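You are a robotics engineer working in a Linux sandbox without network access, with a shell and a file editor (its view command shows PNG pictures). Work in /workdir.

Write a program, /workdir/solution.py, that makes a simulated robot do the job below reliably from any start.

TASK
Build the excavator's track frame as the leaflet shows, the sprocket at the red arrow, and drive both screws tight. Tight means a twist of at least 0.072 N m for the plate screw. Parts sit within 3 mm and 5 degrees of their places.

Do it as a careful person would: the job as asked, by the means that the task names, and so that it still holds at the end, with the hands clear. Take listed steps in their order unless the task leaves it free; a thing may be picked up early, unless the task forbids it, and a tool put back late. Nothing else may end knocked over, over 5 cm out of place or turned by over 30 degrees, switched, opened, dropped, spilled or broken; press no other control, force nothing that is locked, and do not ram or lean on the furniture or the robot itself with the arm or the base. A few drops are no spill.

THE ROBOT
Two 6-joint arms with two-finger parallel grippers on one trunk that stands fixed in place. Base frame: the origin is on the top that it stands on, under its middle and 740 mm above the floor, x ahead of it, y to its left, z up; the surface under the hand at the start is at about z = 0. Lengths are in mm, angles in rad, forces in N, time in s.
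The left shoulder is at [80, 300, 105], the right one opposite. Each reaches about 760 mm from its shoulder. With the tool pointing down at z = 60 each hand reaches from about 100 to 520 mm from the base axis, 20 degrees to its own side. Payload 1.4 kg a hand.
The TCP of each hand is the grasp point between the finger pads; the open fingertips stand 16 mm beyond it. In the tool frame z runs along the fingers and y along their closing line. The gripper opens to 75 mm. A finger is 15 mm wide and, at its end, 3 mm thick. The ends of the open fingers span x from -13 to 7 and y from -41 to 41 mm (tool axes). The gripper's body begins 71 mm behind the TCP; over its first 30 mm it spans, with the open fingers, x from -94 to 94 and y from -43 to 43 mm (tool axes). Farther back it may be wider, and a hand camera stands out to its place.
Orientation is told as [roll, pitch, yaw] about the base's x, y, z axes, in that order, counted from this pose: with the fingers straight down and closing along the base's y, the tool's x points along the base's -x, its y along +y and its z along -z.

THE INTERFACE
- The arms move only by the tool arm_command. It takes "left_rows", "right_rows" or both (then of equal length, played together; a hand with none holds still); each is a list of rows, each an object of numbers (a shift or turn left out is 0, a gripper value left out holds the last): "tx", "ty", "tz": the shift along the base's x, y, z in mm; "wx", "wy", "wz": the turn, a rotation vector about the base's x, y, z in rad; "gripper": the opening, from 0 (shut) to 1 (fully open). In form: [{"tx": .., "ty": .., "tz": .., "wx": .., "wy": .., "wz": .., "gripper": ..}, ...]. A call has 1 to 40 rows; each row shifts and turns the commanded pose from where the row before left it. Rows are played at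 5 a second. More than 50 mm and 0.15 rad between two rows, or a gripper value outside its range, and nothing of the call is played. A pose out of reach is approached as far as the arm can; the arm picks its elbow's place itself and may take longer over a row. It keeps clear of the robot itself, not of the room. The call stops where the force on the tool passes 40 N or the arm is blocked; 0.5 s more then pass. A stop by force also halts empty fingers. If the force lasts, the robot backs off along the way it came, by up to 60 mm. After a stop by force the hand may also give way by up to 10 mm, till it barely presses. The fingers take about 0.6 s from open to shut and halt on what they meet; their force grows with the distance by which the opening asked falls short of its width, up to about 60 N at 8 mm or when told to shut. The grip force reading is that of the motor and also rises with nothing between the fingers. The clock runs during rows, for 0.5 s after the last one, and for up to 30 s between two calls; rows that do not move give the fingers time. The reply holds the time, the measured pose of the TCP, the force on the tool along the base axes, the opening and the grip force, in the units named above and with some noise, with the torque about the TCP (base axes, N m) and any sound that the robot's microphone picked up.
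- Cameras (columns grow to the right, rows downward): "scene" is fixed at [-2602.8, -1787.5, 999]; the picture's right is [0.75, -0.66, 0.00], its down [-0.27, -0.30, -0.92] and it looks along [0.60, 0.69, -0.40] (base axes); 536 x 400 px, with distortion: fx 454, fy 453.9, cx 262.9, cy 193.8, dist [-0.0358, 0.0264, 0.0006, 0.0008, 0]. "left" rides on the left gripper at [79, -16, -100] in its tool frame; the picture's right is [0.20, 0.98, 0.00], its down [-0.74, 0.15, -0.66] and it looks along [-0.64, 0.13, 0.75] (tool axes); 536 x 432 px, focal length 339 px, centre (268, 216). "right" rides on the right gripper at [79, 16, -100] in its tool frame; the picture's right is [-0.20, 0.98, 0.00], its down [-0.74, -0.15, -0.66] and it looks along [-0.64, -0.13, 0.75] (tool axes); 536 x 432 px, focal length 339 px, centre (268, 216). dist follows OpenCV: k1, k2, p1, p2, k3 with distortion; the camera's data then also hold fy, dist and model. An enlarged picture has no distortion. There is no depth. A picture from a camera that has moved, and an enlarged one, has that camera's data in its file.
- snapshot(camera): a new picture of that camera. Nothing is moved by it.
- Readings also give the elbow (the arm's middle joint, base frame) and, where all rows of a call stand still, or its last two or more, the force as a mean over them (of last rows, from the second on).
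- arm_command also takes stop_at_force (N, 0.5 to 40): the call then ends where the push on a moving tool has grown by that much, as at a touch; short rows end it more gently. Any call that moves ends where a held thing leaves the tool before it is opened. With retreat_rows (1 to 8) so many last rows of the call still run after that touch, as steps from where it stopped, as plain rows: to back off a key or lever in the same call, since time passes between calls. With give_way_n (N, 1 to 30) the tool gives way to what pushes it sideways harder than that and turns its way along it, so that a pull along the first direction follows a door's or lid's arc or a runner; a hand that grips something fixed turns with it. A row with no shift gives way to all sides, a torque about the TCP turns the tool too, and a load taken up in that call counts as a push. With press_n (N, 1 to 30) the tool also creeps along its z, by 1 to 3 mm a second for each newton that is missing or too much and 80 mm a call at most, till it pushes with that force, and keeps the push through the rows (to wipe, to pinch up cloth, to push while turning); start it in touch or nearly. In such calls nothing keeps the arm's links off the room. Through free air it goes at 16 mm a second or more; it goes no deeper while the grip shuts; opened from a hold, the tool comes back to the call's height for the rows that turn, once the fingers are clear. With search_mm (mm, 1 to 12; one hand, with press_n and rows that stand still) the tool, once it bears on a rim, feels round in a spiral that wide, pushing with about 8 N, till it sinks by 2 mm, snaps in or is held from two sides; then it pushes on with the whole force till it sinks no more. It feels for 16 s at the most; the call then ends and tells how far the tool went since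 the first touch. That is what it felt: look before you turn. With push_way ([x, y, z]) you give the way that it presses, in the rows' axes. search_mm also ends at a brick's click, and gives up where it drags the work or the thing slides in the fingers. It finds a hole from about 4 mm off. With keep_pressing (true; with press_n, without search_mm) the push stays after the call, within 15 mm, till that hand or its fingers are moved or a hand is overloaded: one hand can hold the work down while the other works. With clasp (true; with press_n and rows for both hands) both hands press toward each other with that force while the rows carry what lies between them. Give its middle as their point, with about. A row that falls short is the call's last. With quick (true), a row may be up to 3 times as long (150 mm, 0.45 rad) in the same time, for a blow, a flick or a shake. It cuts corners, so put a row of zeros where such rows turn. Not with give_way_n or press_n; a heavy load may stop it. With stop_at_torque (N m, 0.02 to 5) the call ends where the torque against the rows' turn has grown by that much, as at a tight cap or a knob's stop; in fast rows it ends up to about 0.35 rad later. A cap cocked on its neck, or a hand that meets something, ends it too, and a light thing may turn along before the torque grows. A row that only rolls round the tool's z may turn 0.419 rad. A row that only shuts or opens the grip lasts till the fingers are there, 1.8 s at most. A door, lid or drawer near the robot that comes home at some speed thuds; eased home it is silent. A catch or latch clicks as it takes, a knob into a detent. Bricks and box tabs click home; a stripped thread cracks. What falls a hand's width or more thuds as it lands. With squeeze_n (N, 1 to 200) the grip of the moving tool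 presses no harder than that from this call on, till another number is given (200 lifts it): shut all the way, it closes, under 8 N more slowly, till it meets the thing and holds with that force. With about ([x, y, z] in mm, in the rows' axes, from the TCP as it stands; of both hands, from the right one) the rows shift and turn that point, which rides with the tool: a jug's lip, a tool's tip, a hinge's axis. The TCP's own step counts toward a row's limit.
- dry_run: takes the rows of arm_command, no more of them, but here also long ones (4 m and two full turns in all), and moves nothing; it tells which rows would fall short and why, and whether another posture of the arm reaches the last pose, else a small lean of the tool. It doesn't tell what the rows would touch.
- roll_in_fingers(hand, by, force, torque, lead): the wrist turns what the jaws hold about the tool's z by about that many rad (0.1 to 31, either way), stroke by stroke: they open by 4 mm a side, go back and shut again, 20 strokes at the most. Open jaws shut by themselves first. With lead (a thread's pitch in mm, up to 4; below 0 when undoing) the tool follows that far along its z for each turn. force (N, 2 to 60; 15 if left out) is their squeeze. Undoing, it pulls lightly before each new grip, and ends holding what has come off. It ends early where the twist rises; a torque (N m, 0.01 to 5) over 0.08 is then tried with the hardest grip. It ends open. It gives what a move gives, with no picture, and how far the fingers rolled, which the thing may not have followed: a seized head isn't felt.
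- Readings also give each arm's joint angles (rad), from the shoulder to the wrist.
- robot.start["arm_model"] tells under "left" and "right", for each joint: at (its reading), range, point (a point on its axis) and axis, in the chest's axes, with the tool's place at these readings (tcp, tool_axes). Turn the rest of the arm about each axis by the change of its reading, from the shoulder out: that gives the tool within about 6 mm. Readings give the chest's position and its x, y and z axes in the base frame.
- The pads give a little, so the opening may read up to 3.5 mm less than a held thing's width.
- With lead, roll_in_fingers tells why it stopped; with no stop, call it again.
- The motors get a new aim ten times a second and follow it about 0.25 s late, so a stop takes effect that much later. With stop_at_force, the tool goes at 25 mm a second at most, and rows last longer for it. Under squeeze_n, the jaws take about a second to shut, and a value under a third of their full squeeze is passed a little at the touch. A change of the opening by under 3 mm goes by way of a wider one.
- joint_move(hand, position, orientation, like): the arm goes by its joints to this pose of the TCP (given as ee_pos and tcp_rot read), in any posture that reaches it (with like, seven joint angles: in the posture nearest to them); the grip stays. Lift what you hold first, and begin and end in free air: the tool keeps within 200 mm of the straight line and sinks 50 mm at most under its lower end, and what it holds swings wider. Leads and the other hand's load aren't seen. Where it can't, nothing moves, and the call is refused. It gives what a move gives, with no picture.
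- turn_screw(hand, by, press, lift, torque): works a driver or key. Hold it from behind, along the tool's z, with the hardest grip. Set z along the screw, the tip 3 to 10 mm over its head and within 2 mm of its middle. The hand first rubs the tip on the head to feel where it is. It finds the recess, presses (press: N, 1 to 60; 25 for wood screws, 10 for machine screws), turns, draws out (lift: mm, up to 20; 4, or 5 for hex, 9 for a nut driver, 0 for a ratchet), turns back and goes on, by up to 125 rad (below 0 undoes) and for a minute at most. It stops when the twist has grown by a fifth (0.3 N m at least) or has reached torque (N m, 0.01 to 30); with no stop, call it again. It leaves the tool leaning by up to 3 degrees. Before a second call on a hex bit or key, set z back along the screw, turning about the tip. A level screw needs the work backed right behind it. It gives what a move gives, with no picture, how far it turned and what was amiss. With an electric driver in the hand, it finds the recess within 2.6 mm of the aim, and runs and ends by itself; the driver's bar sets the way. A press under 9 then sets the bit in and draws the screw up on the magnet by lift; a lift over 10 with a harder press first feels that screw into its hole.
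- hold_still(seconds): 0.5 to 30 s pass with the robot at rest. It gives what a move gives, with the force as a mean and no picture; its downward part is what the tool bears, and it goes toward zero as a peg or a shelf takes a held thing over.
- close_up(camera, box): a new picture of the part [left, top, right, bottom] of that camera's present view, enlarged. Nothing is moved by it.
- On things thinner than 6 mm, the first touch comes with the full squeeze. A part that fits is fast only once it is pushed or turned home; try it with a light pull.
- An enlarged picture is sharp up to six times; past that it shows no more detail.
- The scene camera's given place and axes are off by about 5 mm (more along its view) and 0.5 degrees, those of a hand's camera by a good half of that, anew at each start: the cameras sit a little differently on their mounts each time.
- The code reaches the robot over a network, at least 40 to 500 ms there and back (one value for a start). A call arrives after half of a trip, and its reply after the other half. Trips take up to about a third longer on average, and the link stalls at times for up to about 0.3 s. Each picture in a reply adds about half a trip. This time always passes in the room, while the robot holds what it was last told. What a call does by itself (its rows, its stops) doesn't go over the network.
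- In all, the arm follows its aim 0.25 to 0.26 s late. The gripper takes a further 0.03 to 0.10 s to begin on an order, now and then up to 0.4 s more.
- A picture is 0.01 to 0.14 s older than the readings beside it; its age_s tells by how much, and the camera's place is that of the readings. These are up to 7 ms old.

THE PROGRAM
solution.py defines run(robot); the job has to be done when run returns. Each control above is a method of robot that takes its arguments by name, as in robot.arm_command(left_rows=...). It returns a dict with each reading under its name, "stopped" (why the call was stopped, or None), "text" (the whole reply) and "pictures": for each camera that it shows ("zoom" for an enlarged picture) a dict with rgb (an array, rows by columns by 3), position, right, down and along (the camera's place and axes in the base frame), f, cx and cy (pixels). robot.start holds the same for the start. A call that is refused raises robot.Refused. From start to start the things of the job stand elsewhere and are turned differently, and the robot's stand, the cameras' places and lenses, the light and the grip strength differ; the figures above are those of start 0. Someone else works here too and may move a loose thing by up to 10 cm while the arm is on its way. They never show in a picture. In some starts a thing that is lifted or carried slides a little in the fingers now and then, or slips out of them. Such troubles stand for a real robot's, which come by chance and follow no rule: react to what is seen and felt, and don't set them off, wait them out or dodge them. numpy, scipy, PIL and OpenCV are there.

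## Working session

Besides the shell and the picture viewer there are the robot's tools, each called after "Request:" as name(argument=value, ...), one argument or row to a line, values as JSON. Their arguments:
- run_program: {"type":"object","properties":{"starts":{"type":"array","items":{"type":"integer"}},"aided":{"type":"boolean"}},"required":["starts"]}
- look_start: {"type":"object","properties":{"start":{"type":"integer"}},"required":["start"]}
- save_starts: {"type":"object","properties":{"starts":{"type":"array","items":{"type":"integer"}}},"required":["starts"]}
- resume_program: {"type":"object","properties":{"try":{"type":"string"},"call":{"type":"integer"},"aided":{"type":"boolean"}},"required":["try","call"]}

Start 0 reads:
time: 0.0
left_ee_pos: [398.7, 297.1, 131.6]
left_tcp_rot: [-0.007, -0.004, 0.004]
left_contact_force: [-0.7, 0.3, -0.2]
left_torque: [-0.01, -0.03, -0.02]
left_opening: 75.0
left_grasp_force: 0.1
left_joint angles: [0.003, 0.433, 0.0, 1.269, 1.436, 1.564, 0.007]
left_elbow: [190.9, 299.0, 345.1]
right_ee_pos: [398.1, -297.2, 131.3]
right_tcp_rot: [0.005, 0.0, 0.0]
right_contact_force: [-1.2, 0.6, -0.1]
right_torque: [0.02, 0.0, -0.02]
right_opening: 75.0
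right_grasp_force: 0.0
right_joint angles: [0.003, 0.435, 0.0, 1.269, 1.436, 1.566, 0.003]
right_elbow: [191.1, -299.1, 344.8]
chest position: [-0.0, 0.1, 105.0]
chest axes: [[1.0, 0.0, 0.0], [0.0, 1.0, 0.0], [0.0, 0.0, 1.0]]
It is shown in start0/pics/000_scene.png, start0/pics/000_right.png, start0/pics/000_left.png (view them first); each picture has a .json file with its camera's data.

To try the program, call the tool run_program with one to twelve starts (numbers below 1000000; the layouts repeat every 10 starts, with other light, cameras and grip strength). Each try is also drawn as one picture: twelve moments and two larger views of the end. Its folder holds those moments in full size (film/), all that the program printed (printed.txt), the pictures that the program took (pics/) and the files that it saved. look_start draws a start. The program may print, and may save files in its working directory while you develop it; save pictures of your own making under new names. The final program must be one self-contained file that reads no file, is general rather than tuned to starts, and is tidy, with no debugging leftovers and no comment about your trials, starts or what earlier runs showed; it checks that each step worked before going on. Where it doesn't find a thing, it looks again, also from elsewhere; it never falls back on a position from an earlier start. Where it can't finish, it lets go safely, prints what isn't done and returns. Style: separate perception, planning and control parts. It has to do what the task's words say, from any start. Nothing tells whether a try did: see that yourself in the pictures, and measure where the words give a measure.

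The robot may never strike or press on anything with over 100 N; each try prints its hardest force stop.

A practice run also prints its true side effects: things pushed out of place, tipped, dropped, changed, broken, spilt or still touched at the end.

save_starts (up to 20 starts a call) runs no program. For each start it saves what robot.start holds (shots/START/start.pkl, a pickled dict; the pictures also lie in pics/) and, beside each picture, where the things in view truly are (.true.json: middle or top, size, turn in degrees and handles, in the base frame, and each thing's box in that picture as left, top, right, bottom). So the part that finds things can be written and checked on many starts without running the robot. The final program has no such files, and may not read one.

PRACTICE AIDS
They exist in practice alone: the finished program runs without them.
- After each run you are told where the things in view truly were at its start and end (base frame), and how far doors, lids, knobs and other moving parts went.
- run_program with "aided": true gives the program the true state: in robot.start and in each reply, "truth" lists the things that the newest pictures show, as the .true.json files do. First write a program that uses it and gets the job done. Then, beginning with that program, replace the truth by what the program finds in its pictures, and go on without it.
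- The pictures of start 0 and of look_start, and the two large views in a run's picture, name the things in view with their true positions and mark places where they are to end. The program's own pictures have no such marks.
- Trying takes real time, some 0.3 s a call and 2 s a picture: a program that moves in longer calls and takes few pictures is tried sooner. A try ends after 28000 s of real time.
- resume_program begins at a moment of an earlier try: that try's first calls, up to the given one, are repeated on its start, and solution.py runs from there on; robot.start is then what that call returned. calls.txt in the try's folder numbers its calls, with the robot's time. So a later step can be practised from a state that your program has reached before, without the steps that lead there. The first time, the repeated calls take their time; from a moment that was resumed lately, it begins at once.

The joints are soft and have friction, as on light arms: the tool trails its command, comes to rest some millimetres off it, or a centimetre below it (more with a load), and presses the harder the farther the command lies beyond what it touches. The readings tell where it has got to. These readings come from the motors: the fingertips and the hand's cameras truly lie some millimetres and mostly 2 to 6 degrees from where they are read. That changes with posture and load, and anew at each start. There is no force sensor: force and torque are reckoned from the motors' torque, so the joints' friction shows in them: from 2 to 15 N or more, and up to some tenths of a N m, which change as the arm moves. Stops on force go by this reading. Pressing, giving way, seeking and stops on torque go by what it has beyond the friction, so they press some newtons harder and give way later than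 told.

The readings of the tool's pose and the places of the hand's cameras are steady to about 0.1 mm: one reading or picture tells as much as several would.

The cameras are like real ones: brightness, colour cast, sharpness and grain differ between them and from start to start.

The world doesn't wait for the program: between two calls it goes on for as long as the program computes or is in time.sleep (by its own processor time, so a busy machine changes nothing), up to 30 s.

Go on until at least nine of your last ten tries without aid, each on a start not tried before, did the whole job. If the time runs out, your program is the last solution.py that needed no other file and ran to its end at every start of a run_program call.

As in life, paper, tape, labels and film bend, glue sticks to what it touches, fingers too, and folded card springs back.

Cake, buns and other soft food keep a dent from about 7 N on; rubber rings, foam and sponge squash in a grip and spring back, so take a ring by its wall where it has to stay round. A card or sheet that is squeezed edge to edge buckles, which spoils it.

```bash
cd /workdir; ls -laR . | head -50; cat start0/pics/*.json; nproc; free -g; python3 -c "import numpy, scipy, cv2, PIL; print(numpy.__version__, scipy.__version__, cv2.__version__, PIL.__version__)"; python3 --version
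```

```text
.:
total 16
drwxr-xr-x  4 agent agent 4096 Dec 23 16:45 .
drwxr-xr-x 22 root  root  4096 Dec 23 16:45 ..
drwxr-xr-x  2 agent agent 4096 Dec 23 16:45 pics
drwxr-xr-x  3 agent agent 4096 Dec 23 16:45 start0

./pics:
total 8
drwxr-xr-x 2 agent agent 4096 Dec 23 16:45 .
drwxr-xr-x 4 agent agent 4096 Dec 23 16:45 ..

./start0:
total 12
drwxr-xr-x 3 agent agent 4096 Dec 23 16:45 .
drwxr-xr-x 4 agent agent 4096 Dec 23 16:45 ..
drwxr-xr-x 2 agent agent 4096 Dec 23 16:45 pics

./start0/pics:
total 960
drwxr-xr-x 2 agent agent   4096 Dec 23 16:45 .
drwxr-xr-x 3 agent agent   4096 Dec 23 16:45 ..
-rw-r--r-- 1 agent agent    196 Jan  1  1970 000_left.json
-rw-r--r-- 1 agent agent 338931 Jan  1  1970 000_left.png
-rw-r--r-- 1 agent agent    196 Jan  1  1970 000_right.json
-rw-r--r-- 1 agent agent 292164 Jan  1  1970 000_right.png
-rw-r--r-- 1 agent agent    275 Jan  1  1970 000_scene.json
-rw-r--r-- 1 agent agent 326116 Jan  1  1970 000_scene.png
{"position": [318.3, 281.7, 231.8], "right": [-0.2081, 0.9781, -0.0068], "down": [0.7343, 0.1609, 0.6595], "along": [0.6461, 0.1322, -0.7517], "f": 339.4, "cx": 268.0, "cy": 216.0, "age_s": 0.121}{"position": [320.0, -282.2, 231.1], "right": [0.201, 0.9796, 0.0062], "down": [0.7377, -0.1554, 0.6571], "along": [0.6446, -0.1276, -0.7538], "f": 339.4, "cx": 268.0, "cy": 216.0, "age_s": 0.124}{"position": [-2602.8, -1787.5, 999.0], "right": [0.751, -0.6603, 0.0], "down": [-0.2661, -0.3027, -0.9152], "along": [0.6043, 0.6873, -0.403], "f": 454.0, "cx": 262.9, "cy": 193.8, "fy": 453.9, "dist": [-0.0358, 0.0264, 0.0006, 0.0008, 0], "model": "radial", "age_s": 0.116}2
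               total        used        free      shared  buff/cache   available
Mem:               3           0           3           0           0           3
Swap:              0           0           0
2.3.5 1.16.1 4.12.0 12.3.0
Python 3.13.15
```

View /workdir/start0/pics/000_scene.png

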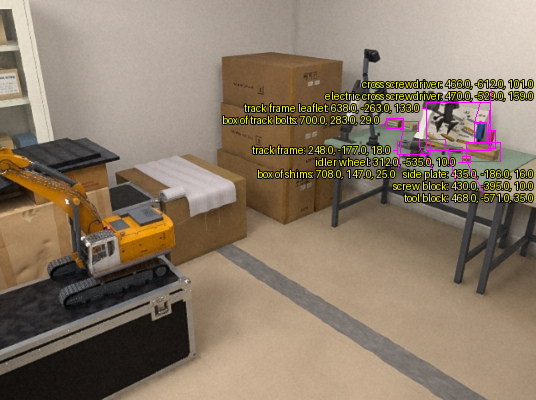

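View /workdir/start0/pics/000_left.png

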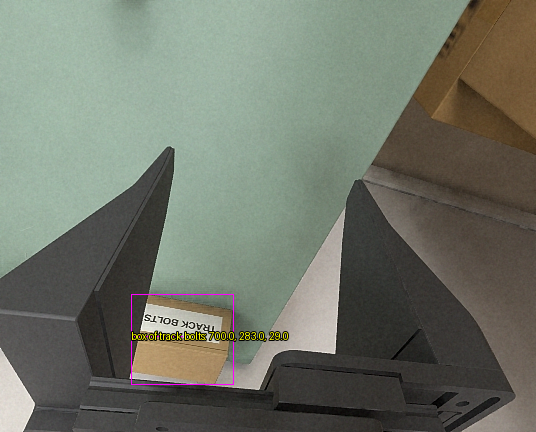

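View /workdir/start0/pics/000_right.png

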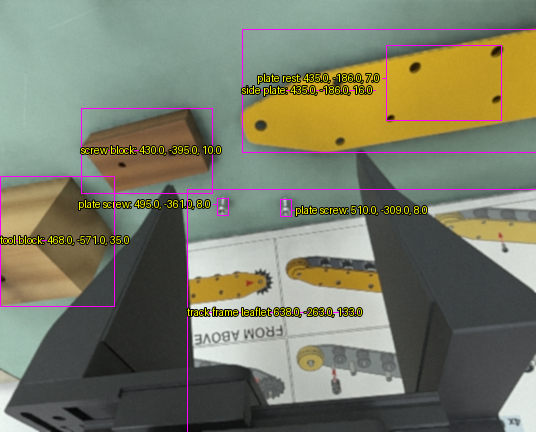

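Request:
save_starts(
  starts=[0,1,2,3,4,5,6,7,8,9],
)

```text
shots/0: start.pkl, pics/000_scene.true.json, pics/000_right.true.json, pics/000_left.true.json
shots/1: start.pkl, pics/000_scene.true.json, pics/000_right.true.json, pics/000_left.true.json
shots/2: start.pkl, pics/000_scene.true.json, pics/000_right.true.json, pics/000_left.true.json
shots/3: start.pkl, pics/000_scene.true.json, pics/000_right.true.json, pics/000_left.true.json
shots/4: start.pkl, pics/000_scene.true.json, pics/000_right.true.json, pics/000_left.true.json
shots/5: start.pkl, pics/000_scene.true.json, pics/000_right.true.json, pics/000_left.true.json
shots/6: start.pkl, pics/000_scene.true.json, pics/000_right.true.json, pics/000_left.true.json
shots/7: start.pkl, pics/000_scene.true.json, pics/000_right.true.json, pics/000_left.true.json
shots/8: start.pkl, pics/000_scene.true.json, pics/000_right.true.json, pics/000_left.true.json
shots/9: start.pkl, pics/000_scene.true.json, pics/000_right.true.json, pics/000_left.true.json
```

Request:
look_start(
  start=1,
)

```text
time: 0.0
left_ee_pos: [308.0, 297.4, 131.3]
left_tcp_rot: [-0.004, -0.005, 0.003]
left_contact_force: [-0.1, 0.4, -0.4]
left_torque: [0.0, 0.0, 0.01]
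left_opening: 75.0
left_grasp_force: 0.1
left_joint angles: [0.005, 0.07, 0.0, 1.726, 1.34, 1.567, 0.009]
left_elbow: [98.9, 300.0, 368.0]
right_ee_pos: [399.0, -297.5, 131.2]
right_tcp_rot: [0.005, -0.004, -0.003]
right_contact_force: [-1.1, 0.3, 0.0]
right_torque: [0.0, 0.01, -0.01]
right_opening: 75.0
right_grasp_force: 0.1
right_joint angles: [0.003, 0.435, 0.0, 1.269, 1.433, 1.566, 0.009]
right_elbow: [190.9, -298.9, 344.9]
chest position: [-0.1, 0.0, 105.1]
chest axes: [[1.0, 0.0, 0.0], [0.0, 1.0, 0.0], [0.0, 0.0, 1.0]]
pictures: runs/002_start1/pics/000_scene.png, runs/002_start1/pics/000_right.png, runs/002_start1/pics/000_left.png
```

```bash
cd /workdir; ls -R shots/0; cat shots/0/pics/*.true.json; python3 -c "
import pickle
s=pickle.load(open('shots/0/start.pkl','rb'))
for k,v in s.items():
    if k=='pictures':
        for c,p in v.items(): print(c,{a:(b if a!='rgb' else b.shape) for a,b in p.items()})
    else: print(k,v)
"
```

```text
shots/0:
pics
start.pkl

shots/0/pics:
000_left.json
000_left.png
000_left.true.json
000_right.json
000_right.png
000_right.true.json
000_scene.json
000_scene.png
000_scene.true.json
{"time_s": 0.0, "things": [{"name": "track frame", "centre": [248.0, -177.0, 18.0], "size": [268.0, 56.0, 36.0], "yaw": -95.0, "tilt": 0, "foot_top_z": [0.0, 36.0]}, {"name": "idler wheel", "centre": [312.0, -535.0, 10.0], "size": [53.0, 53.0, 20.0], "yaw": -172.0, "tilt": 0, "foot_top_z": [0.0, 20.0]}, {"name": "side plate", "centre": [435.0, -186.0, 16.0], "size": [268.0, 56.0, 4.0], "yaw": -93.0, "tilt": 0, "foot_top_z": [14.0, 18.0]}, {"name": "plate screw", "centre": [510.0, -309.0, 8.0], "size": [9.0, 9.0, 16.0], "yaw": 112.0, "tilt": 0, "foot_top_z": [0.0, 16.0]}, {"name": "plate screw", "centre": [495.0, -361.0, 8.0], "size": [9.0, 9.0,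 16.0], "yaw": 136.0, "tilt": 0, "foot_top_z": [0.0, 16.0]}, {"name": "screw block", "centre": [430.0, -395.0, 10.0], "size": [80.0, 44.0, 19.0], "yaw": -90.0, "tilt": 0, "foot_top_z": [0.0, 19.0]}, {"name": "plate rest", "centre": [435.0, -186.0, 7.0], "size": [120.0, 40.0, 14.0], "yaw": -93.0, "tilt": 0, "foot_top_z": [0.0, 14.0]}, {"name": "track frame leaflet", "centre": [638.0, -263.0, 133.0], "size": [420.0, 193.0, 265.0], "yaw": -92.0, "tilt": 0, "foot_top_z": [0.0, 265.0]}, {"name": "electric cross screwdriver", "centre": [470.0, -529.0, 159.0], "size": [42.0, 42.0, 134.0], "yaw": -93.0, "tilt": 0, "foot_top_z": [92.0, 226.0]}, {"name": "tool block", "centre": [468.0, -571.0, 35.0], "size": [190.0, 70.0, 70.0], "yaw": -93.0, "tilt": 0, "foot_top_z": [0.0, 70.0]}, {"name": "box of track bolts", "centre": [700.0, 283.0, 29.0], "size": [112.0, 70.0, 58.0], "yaw": -89.0, "tilt": 0, "foot_top_z": [0.0, 58.0], "box": [131, 294, 233, 384]}, {"name": "cross screwdriver", "centre": [466.0, -612.0, 101.0], "size": [32.0, 28.0, 190.0], "yaw": -93.0, "tilt": 1, "foot_top_z": [6.0, 196.0]}, {"name": "box of shims", "centre": [708.0, 147.0, 25.0], "size": [104.0, 70.0, 50.0], "yaw": -88.0, "tilt": 0, "foot_top_z": [0.0, 50.0]}]}{"time_s": 0.0, "things": [{"name": "track frame", "centre": [248.0, -177.0, 18.0], "size": [268.0, 56.0, 36.0], "yaw": -95.0, "tilt": 0, "foot_top_z": [0.0, 36.0]}, {"name": "idler wheel", "centre": [312.0, -535.0, 10.0], "size": [53.0, 53.0, 20.0], "yaw": -172.0, "tilt": 0, "foot_top_z": [0.0, 20.0]}, {"name": "side plate", "centre": [435.0, -186.0, 16.0], "size": [268.0, 56.0, 4.0], "yaw": -93.0, "tilt": 0, "foot_top_z": [14.0, 18.0], "box": [242, 29, 536, 152]}, {"name": "plate screw", "centre": [510.0, -309.0, 8.0], "size": [9.0, 9.0, 16.0], "yaw":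 112.0, "tilt": 0, "foot_top_z": [0.0, 16.0], "box": [280, 199, 291, 216]}, {"name": "plate screw", "centre": [495.0, -361.0, 8.0], "size": [9.0, 9.0, 16.0], "yaw": 136.0, "tilt": 0, "foot_top_z": [0.0, 16.0], "box": [217, 198, 228, 215]}, {"name": "screw block", "centre": [430.0, -395.0, 10.0], "size": [80.0, 44.0, 19.0], "yaw": -90.0, "tilt": 0, "foot_top_z": [0.0, 19.0], "box": [81, 108, 212, 193]}, {"name": "plate rest", "centre": [435.0, -186.0, 7.0], "size": [120.0, 40.0, 14.0], "yaw": -93.0, "tilt": 0, "foot_top_z": [0.0, 14.0], "box": [386, 45, 501, 120]}, {"name": "track frame leaflet", "centre": [638.0, -263.0, 133.0], "size": [420.0, 193.0, 265.0], "yaw": -92.0, "tilt": 0, "foot_top_z": [0.0, 265.0], "box": [187, 189, 536, 432]}, {"name": "electric cross screwdriver", "centre": [470.0, -529.0, 159.0], "size": [42.0, 42.0, 134.0], "yaw": -93.0, "tilt": 0, "foot_top_z": [92.0, 226.0]}, {"name": "tool block", "centre": [468.0, -571.0, 35.0], "size": [190.0, 70.0, 70.0], "yaw": -93.0, "tilt": 0, "foot_top_z": [0.0, 70.0], "box": [0, 176, 114, 306]}, {"name": "box of track bolts", "centre": [700.0, 283.0, 29.0], "size": [112.0, 70.0, 58.0], "yaw": -89.0, "tilt": 0, "foot_top_z": [0.0, 58.0]}, {"name": "cross screwdriver", "centre": [466.0, -612.0, 101.0], "size": [32.0, 28.0, 190.0], "yaw": -93.0, "tilt": 1, "foot_top_z": [6.0, 196.0]}, {"name": "box of shims", "centre": [708.0, 147.0, 25.0], "size": [104.0, 70.0, 50.0], "yaw": -88.0, "tilt": 0, "foot_top_z": [0.0, 50.0]}]}{"time_s": 0.0, "things": [{"name": "track frame", "centre": [248.0, -177.0, 18.0], "size": [268.0, 56.0, 36.0], "yaw": -95.0, "tilt": 0, "foot_top_z": [0.0, 36.0], "box": [397, 141, 430, 154]}, {"name": "idler wheel", "centre": [312.0, -535.0, 10.0], "size": [53.0, 53.0, 20.0], "yaw": -172.0, "tilt":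 0, "foot_top_z": [0.0, 20.0], "box": [462, 156, 470, 162]}, {"name": "side plate", "centre": [435.0, -186.0, 16.0], "size": [268.0, 56.0, 4.0], "yaw": -93.0, "tilt": 0, "foot_top_z": [14.0, 18.0], "box": [419, 139, 445, 147]}, {"name": "plate screw", "centre": [510.0, -309.0, 8.0], "size": [9.0, 9.0, 16.0], "yaw": 112.0, "tilt": 0, "foot_top_z": [0.0, 16.0]}, {"name": "plate screw", "centre": [495.0, -361.0, 8.0], "size": [9.0, 9.0, 16.0], "yaw": 136.0, "tilt": 0, "foot_top_z": [0.0, 16.0]}, {"name": "screw block", "centre": [430.0, -395.0, 10.0], "size": [80.0, 44.0, 19.0], "yaw": -90.0, "tilt": 0, "foot_top_z": [0.0, 19.0], "box": [448, 147, 462, 153]}, {"name": "plate rest", "centre": [435.0, -186.0, 7.0], "size": [120.0, 40.0, 14.0], "yaw": -93.0, "tilt": 0, "foot_top_z": [0.0, 14.0]}, {"name": "track frame leaflet", "centre": [638.0, -263.0, 133.0], "size": [420.0, 193.0, 265.0], "yaw": -92.0, "tilt": 0, "foot_top_z": [0.0, 265.0], "box": [426, 102, 490, 150]}, {"name": "electric cross screwdriver", "centre": [470.0, -529.0, 159.0], "size": [42.0, 42.0, 134.0], "yaw": -93.0, "tilt": 0, "foot_top_z": [92.0, 226.0], "box": [474, 122, 486, 143]}, {"name": "tool block", "centre": [468.0, -571.0, 35.0], "size": [190.0, 70.0, 70.0], "yaw": -93.0, "tilt": 0, "foot_top_z": [0.0, 70.0], "box": [466, 142, 500, 161]}, {"name": "box of track bolts", "centre": [700.0, 283.0, 29.0], "size": [112.0, 70.0, 58.0], "yaw": -89.0, "tilt": 0, "foot_top_z": [0.0, 58.0], "box": [386, 118, 403, 128]}, {"name": "cross screwdriver", "centre": [466.0, -612.0, 101.0], "size": [32.0, 28.0, 190.0], "yaw": -93.0, "tilt": 1, "foot_top_z": [6.0, 196.0], "box": [488, 130, 495, 148]}, {"name": "box of shims", "centre": [708.0, 147.0, 25.0], "size": [104.0, 70.0, 50.0], "yaw": -88.0, "tilt": 0, "foot_top_z":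 [0.0, 50.0], "box": [402, 121, 418, 131]}]}stopped None
text time: 0.0
left_ee_pos: [398.7, 297.1, 131.6]
left_tcp_rot: [-0.007, -0.004, 0.004]
left_contact_force: [-0.7, 0.3, -0.2]
left_torque: [-0.01, -0.03, -0.02]
left_opening: 75.0
left_grasp_force: 0.1
left_joint angles: [0.003, 0.433, 0.0, 1.269, 1.436, 1.564, 0.007]
left_elbow: [190.9, 299.0, 345.1]
right_ee_pos: [398.1, -297.2, 131.3]
right_tcp_rot: [0.005, 0.0, 0.0]
right_contact_force: [-1.2, 0.6, -0.1]
right_torque: [0.02, 0.0, -0.02]
right_opening: 75.0
right_grasp_force: 0.0
right_joint angles: [0.003, 0.435, 0.0, 1.269, 1.436, 1.566, 0.003]
right_elbow: [191.1, -299.1, 344.8]
chest position: [-0.0, 0.1, 105.0]
chest axes: [[1.0, 0.0, 0.0], [0.0, 1.0, 0.0], [0.0, 0.0, 1.0]]
time 0.0
left_ee_pos [398.7, 297.1, 131.6]
left_tcp_rot [-0.007, -0.004, 0.004]
left_contact_force [-0.7, 0.3, -0.2]
left_torque [-0.01, -0.03, -0.02]
left_opening 75.0
left_grasp_force 0.1
left_joint angles [0.003, 0.433, 0.0, 1.269, 1.436, 1.564, 0.007]
left_elbow [190.9, 299.0, 345.1]
right_ee_pos [398.1, -297.2, 131.3]
right_tcp_rot [0.005, 0.0, 0.0]
right_contact_force [-1.2, 0.6, -0.1]
right_torque [0.02, 0.0, -0.02]
right_opening 75.0
right_grasp_force 0.0
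right_joint angles [0.003, 0.435, 0.0, 1.269, 1.436, 1.566, 0.003]
right_elbow [191.1, -299.1, 344.8]
chest position [-0.0, 0.1, 105.0]
chest axes [[1.0, 0.0, 0.0], [0.0, 1.0, 0.0], [0.0, 0.0, 1.0]]
scene {'position': array([-2602.8, -1787.5,   999. ]), 'right': array([ 0.751 , -0.6603,  0.    ]), 'down': array([-0.2661, -0.3027, -0.9152]), 'along': array([ 0.6043,  0.6873, -0.403 ]), 'f': 454.0, 'cx': 262.9, 'cy': 193.8, 'fy': 453.9, 'dist': array([-0.0358,  0.0264,  0.0006,  0.0008,  0.    ]), 'model': 'radial', 'age_s': 0.116, 'rgb': (400, 536, 3)}
right {'position': array([ 320. , -282.2,  231.1]), 'right': array([0.201 , 0.9796, 0.0062]), 'down': array([ 0.7377, -0.1554,  0.6571]), 'along': array([ 0.6446, -0.1276, -0.7538]), 'f': 339.4, 'cx': 268.0, 'cy': 216.0, 'age_s': 0.124, 'rgb': (432, 536, 3)}
left {'position': array([318.3, 281.7, 231.8]), 'right': array([-0.2081,  0.9781, -0.0068]), 'down': array([0.7343, 0.1609, 0.6595]), 'along': array([ 0.6461,  0.1322, -0.7517]), 'f': 339.4, 'cx': 268.0, 'cy': 216.0, 'age_s': 0.121, 'rgb': (432, 536, 3)}
arm_model {'left': {'at': [0.00384, 0.43337, 0.0, 1.26885, 1.43553, 1.56469, 0.00768], 'range': [[-2.58309, 3.01942], [-1.53589, 2.05949], [0.0, 0.0], [0.03491, 3.05433], [-1.53589, 1.53589], [0.03491, 3.10669], [-2.05949, 2.05949]], 'point': [[60.0, 300.0, -40.9], [80.0, 299.9, 0.0], [80.0, 299.9, 0.0], [190.9, 299.5, 239.6], [441.6, 298.5, 267.0], [481.4, 298.4, 193.1], [442.0, 298.3, 157.7]], 'axis': [[0.0, 0.0, -1.0], [0.0038, 1.0, 0.0], [0.0, 0.0, 0.0], [0.0038, 1.0, 0.0], [0.0038, 1.0, 0.0], [1.0, -0.0038, 0.0038], [-0.0038, 0.0062, 1.0]], 'slides': [False, False, False, False, False, False, False], 'tcp': [398.5, 297.3, 26.5], 'tool_axes': [[-1.0, -0.0038, -0.0037], [-0.0038, 1.0, -0.0062], [0.0038, -0.0062, -1.0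]]}, 'right': {'at': [0.00419, 0.43441, 0.0, 1.26938, 1.43728, 1.56521, 0.00384], 'range': [[-2.58309, 3.01942], [-1.53589, 2.05949], [0.0, 0.0], [0.03491, 3.05433], [-1.53589, 1.53589], [0.03491, 3.10669], [-2.05949, 2.05949]], 'point': [[60.0, -300.0, -40.9], [80.0, -299.9, 0.0], [80.0, -299.9, 0.0], [191.1, -299.4, 239.5], [441.9, -298.3, 266.5], [481.5, -298.2, 192.5], [442.0, -298.2, 157.2]], 'axis': [[0.0, 0.0, 1.0], [-0.0043, 1.0, 0.0], [0.0, 0.0, 0.0], [-0.0043, 1.0, 0.0], [-0.0043, 1.0, 0.0], [-1.0, -0.0043, -0.0005], [0.0005, 0.0057, -1.0]], 'slides': [False, False, False, False, False, False, False], 'tcp': [398.0, -297.4, 26.2], 'tool_axes': [[-1.0, -0.0004, -0.0005], [-0.0004, 1.0, 0.0057], [0.0005, 0.0057, -1.0]]}}
```

```bash
cd /workdir; python3 -c "
from PIL import Image
import numpy as np
W=Image.new('RGB',(536*3,432*4))
for i in range(10):
    W.paste(Image.open(f'shots/{i}/pics/000_right.png'),((i%3)*536,(i//3)*432))
W.save('pics/m_right.png')
W=Image.new('RGB',(536*3,432*4))
for i in range(10):
    W.paste(Image.open(f'shots/{i}/pics/000_left.png'),((i%3)*536,(i//3)*432))
W.save('pics/m_left.png')
W=Image.new('RGB',(536*3,432*4))
for i in range(10):
    W.paste(Image.open(f'shots/{i}/pics/000_scene.png'),((i%3)*536,(i//3)*432))
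W.save('pics/m_scene.png')
"
```

```text
(no output)
```

View /workdir/pics/m_right.png

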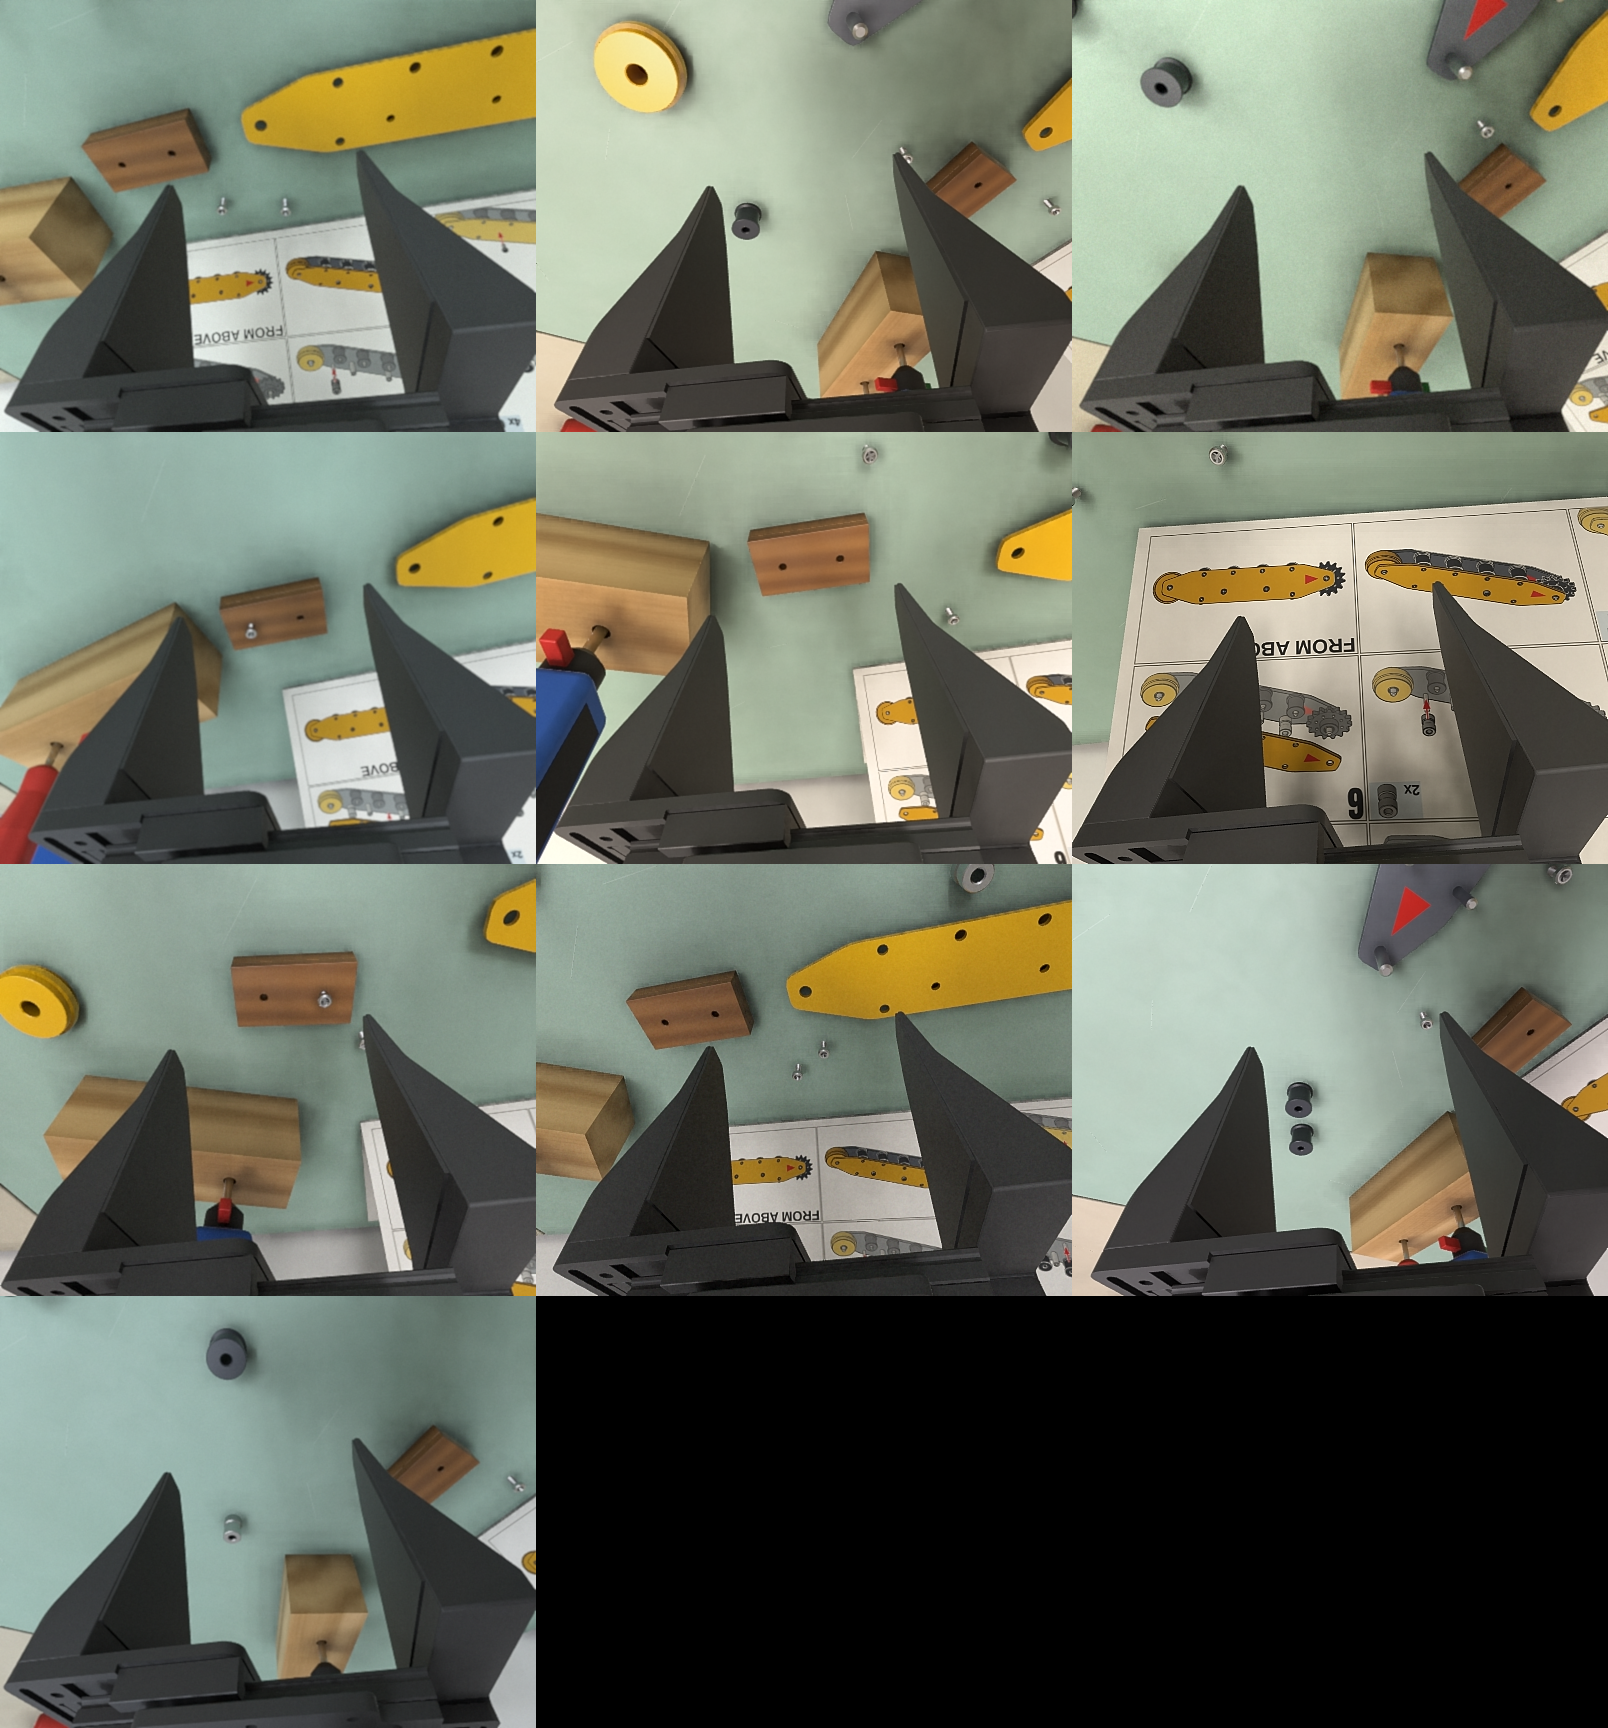

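View /workdir/pics/m_left.png

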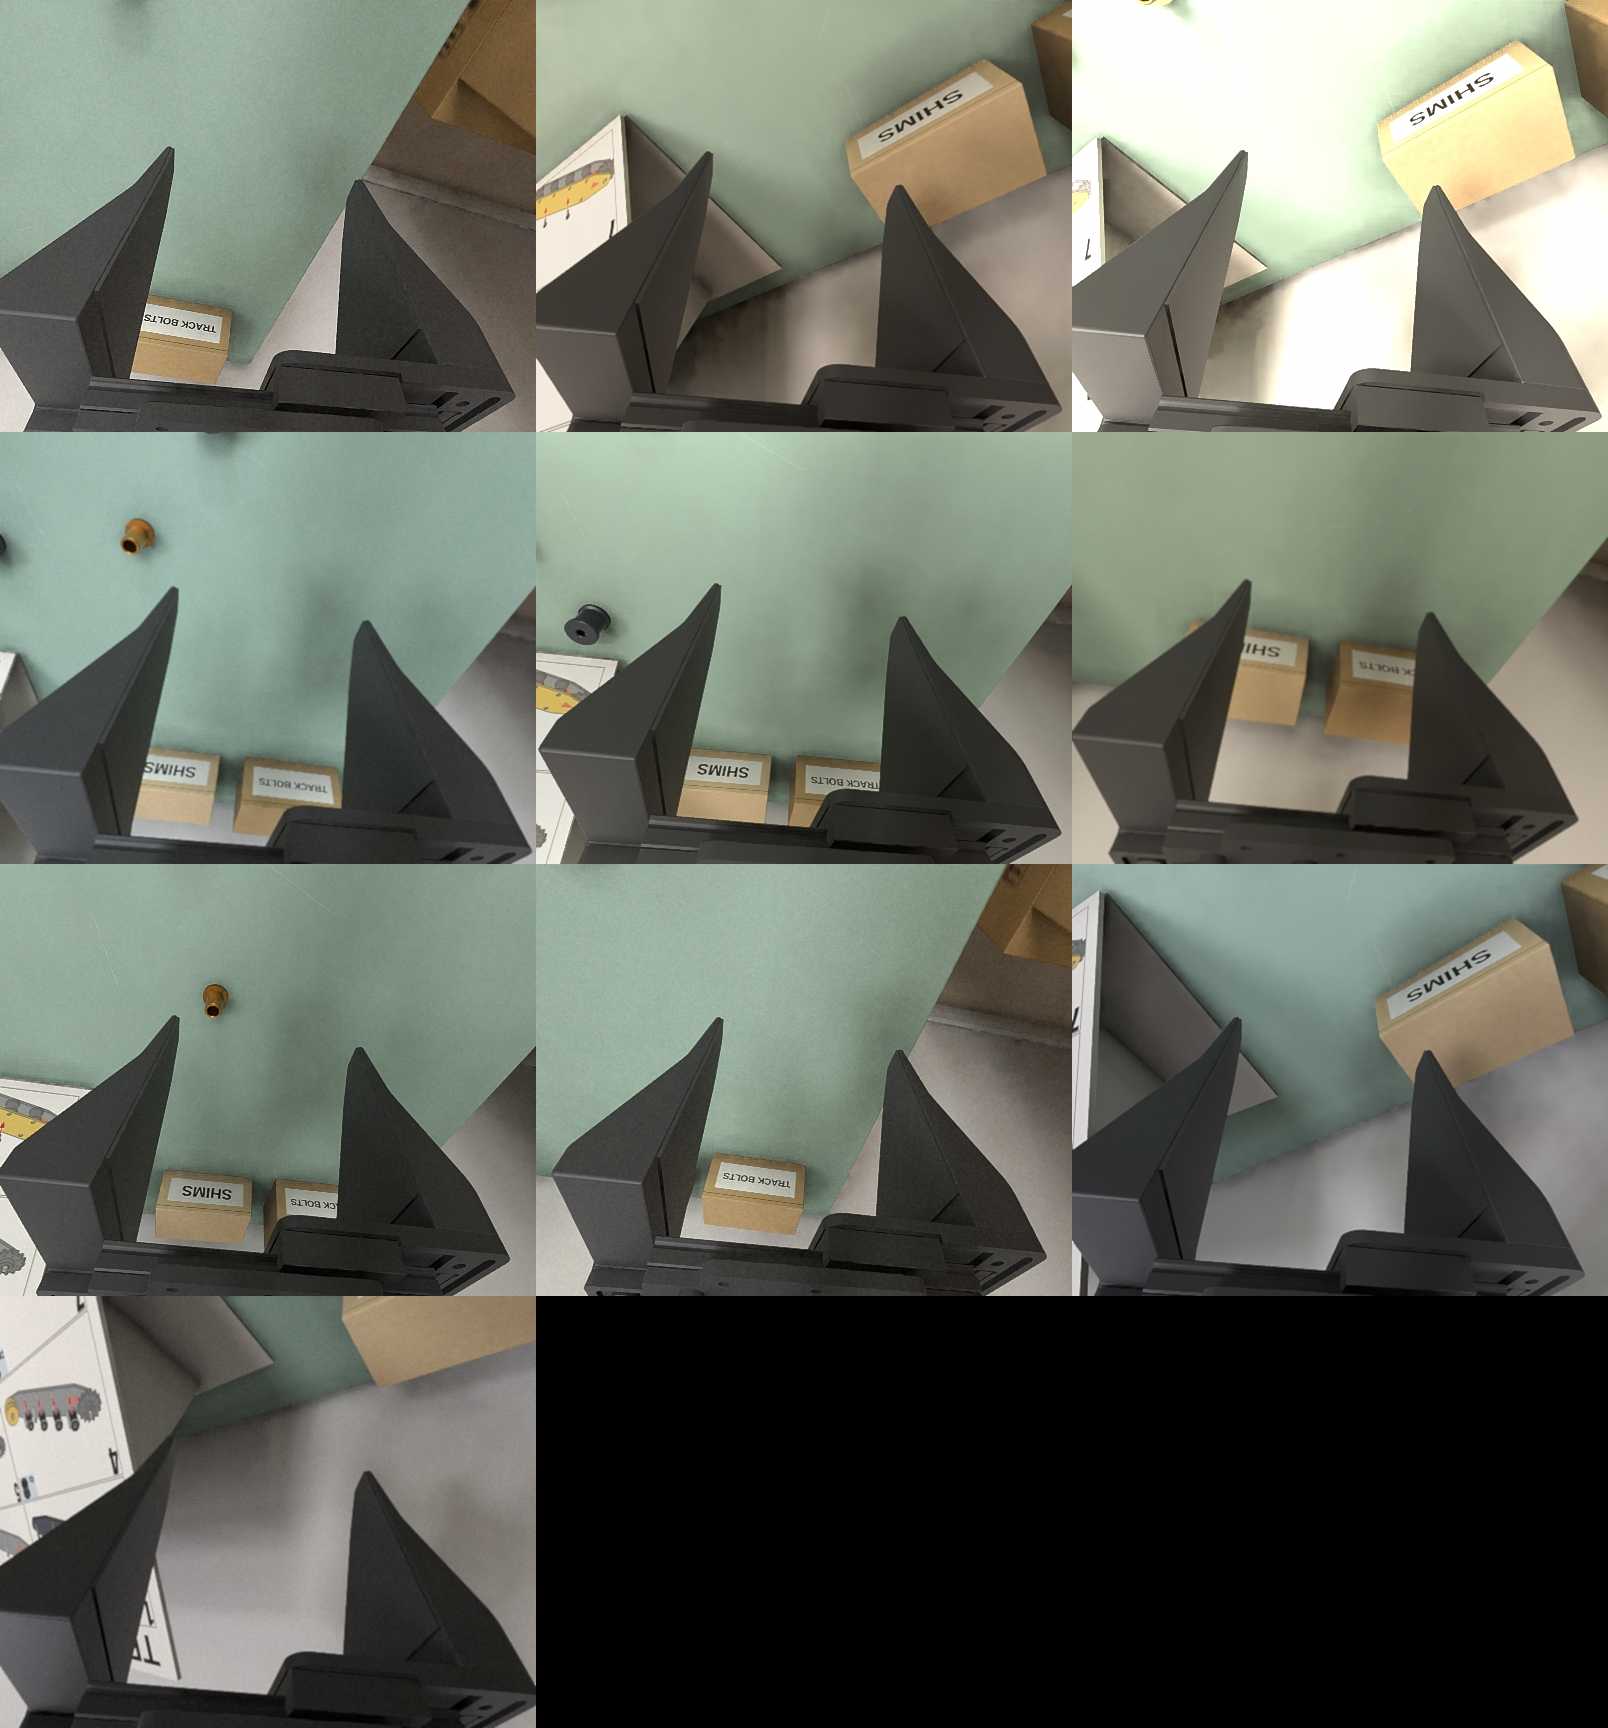

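View /workdir/pics/m_scene.png

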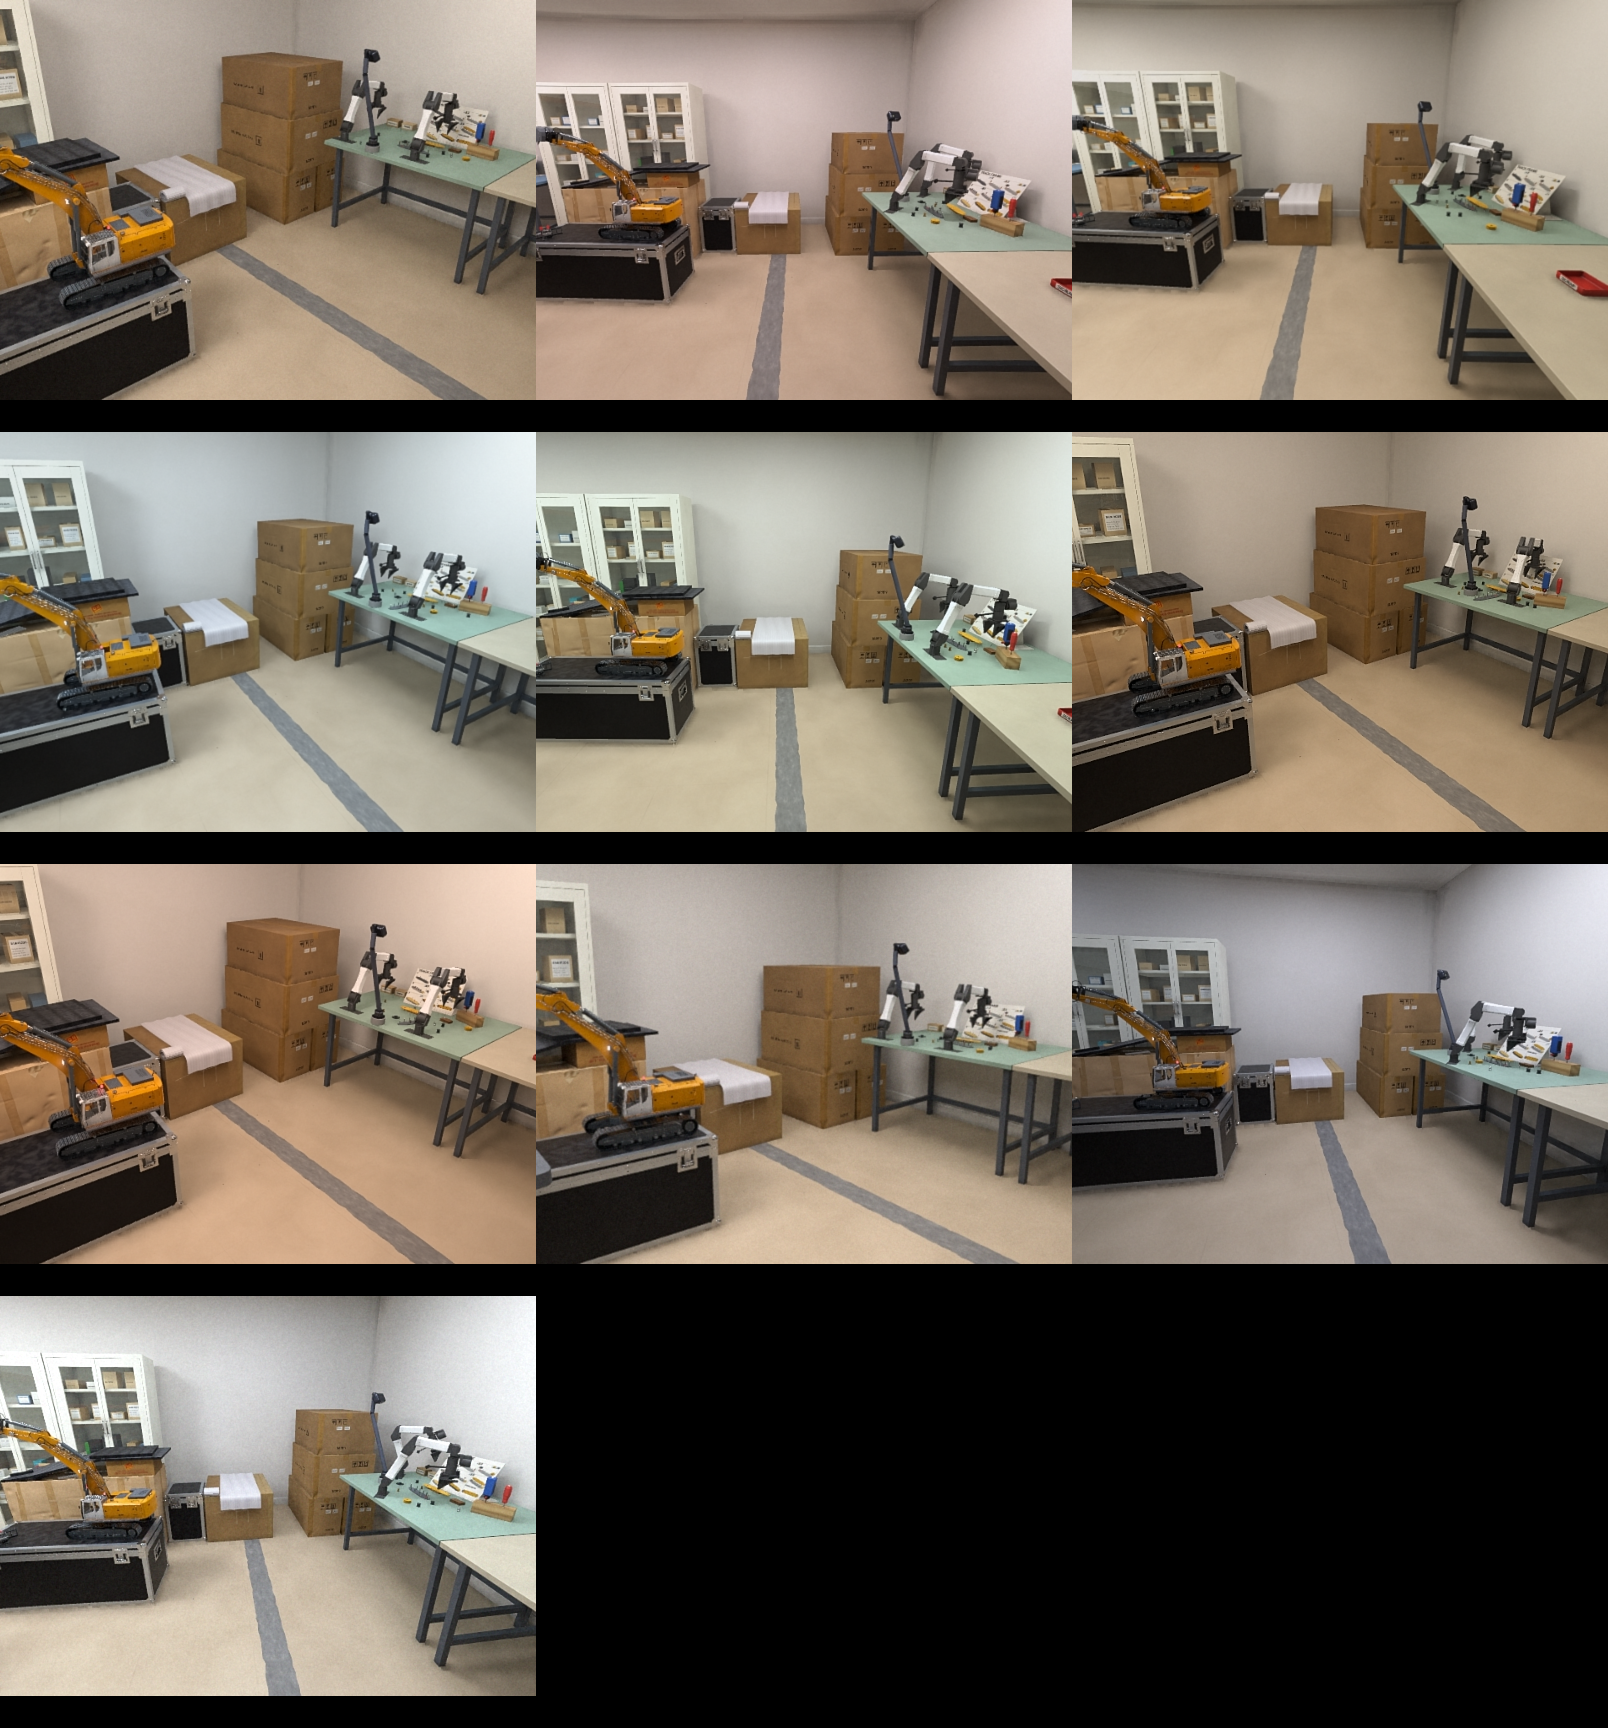

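```bash
cd /workdir; python3 -c "
import json
for i in range(10):
    seen={}
    for c in ['scene','left','right']:
        for t in json.load(open(f'shots/{i}/pics/000_{c}.true.json'))['things']:
            seen[(t['name'],tuple(t['centre']))]=t
    print('--',i)
    print('; '.join(f\"{t['name']} {[int(v) for v in t['centre']]} y{int(t['yaw'])}\"+(f\" {[int(v) for v in t['size']]} t{t['tilt']}\" if i<3 or t['tilt']>1 else '') for t in seen.values() if 'box of' not in t['name']))
"
```

```text
-- 0
track frame [248, -177, 18] y-95 [268, 56, 36] t0; idler wheel [312, -535, 10] y-172 [53, 53, 20] t0; side plate [435, -186, 16] y-93 [268, 56, 4] t0; plate screw [510, -309, 8] y112 [9, 9, 16] t0; plate screw [495, -361, 8] y136 [9, 9, 16] t0; screw block [430, -395, 10] y-90 [80, 44, 19] t0; plate rest [435, -186, 7] y-93 [120, 40, 14] t0; track frame leaflet [638, -263, 133] y-92 [420, 193, 265] t0; electric cross screwdriver [470, -529, 159] y-93 [42, 42, 134] t0; tool block [468, -571, 35] y-93 [190, 70, 70] t0; cross screwdriver [466, -612, 101] y-93 [32, 28, 190] t1
-- 1Traceback (most recent call last):
  File "<string>", line 9, in <module>
    print('; '.join(f"{t['name']} {[int(v) for v in t['centre']]} y{int(t['yaw'])}"+(f" {[int(v) for v in t['size']]} t{t['tilt']}" if i<3 or t['tilt']>1 else '') for t in seen.values() if 'box of' not in t['name']))
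          ~~~~~~~~~^^^^^^^^^^^^^^^^^^^^^^^^^^^^^^^^^^^^^^^^^^^^^^^^^^^^^^^^^^^^^^^^^^^^^^^^^^^^^^^^^^^^^^^^^^^^^^^^^^^^^^^^^^^^^^^^^^^^^^^^^^^^^^^^^^^^^^^^^^^^^^^^^^^^^^^^^^^^^^^^^^^^^^^^^^^^^^^^^^^^^^^^^^^^^^^^^^^^
  File "<string>", line 9, in <genexpr>
    print('; '.join(f"{t['name']} {[int(v) for v in t['centre']]} y{int(t['yaw'])}"+(f" {[int(v) for v in t['size']]} t{t['tilt']}" if i<3 or t['tilt']>1 else '') for t in seen.values() if 'box of' not in t['name']))
                                                                        ~^^^^^^^
KeyError: 'yaw'
```

```bash
cd /workdir; python3 -c "
import json
sizes={}
for i in range(10):
    seen={}
    for c in ['scene','left','right']:
        for t in json.load(open(f'shots/{i}/pics/000_{c}.true.json'))['things']:
            seen[(t['name'],tuple(t['centre']))]=t
            sizes.setdefault(t['name'],set()).add((tuple(t['size']),tuple(sorted(t.keys()-{'box','name','centre','size'}))))
    print('--',i)
    print('; '.join(f\"{t['name']} {[int(v) for v in t['centre']]} y{t.get('yaw')}\"+(f\" t{t.get('tilt')}\" if t.get('tilt',0)>1 else '') for t in seen.values() if 'box of' not in t['name'] and 'rest' not in t['name']))
for k,v in sizes.items(): print(k,v)
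"
```

```text
-- 0
track frame [248, -177, 18] y-95.0; idler wheel [312, -535, 10] y-172.0; side plate [435, -186, 16] y-93.0; plate screw [510, -309, 8] y112.0; plate screw [495, -361, 8] y136.0; screw block [430, -395, 10] y-90.0; track frame leaflet [638, -263, 133] y-92.0; electric cross screwdriver [470, -529, 159] y-93.0; tool block [468, -571, 35] y-93.0; cross screwdriver [466, -612, 101] y-93.0Traceback (most recent call last):
  File "<string>", line 9, in <module>
    sizes.setdefault(t['name'],set()).add((tuple(t['size']),tuple(sorted(t.keys()-{'box','name','centre','size'}))))
                                                 ~^^^^^^^^
KeyError: 'size'
```

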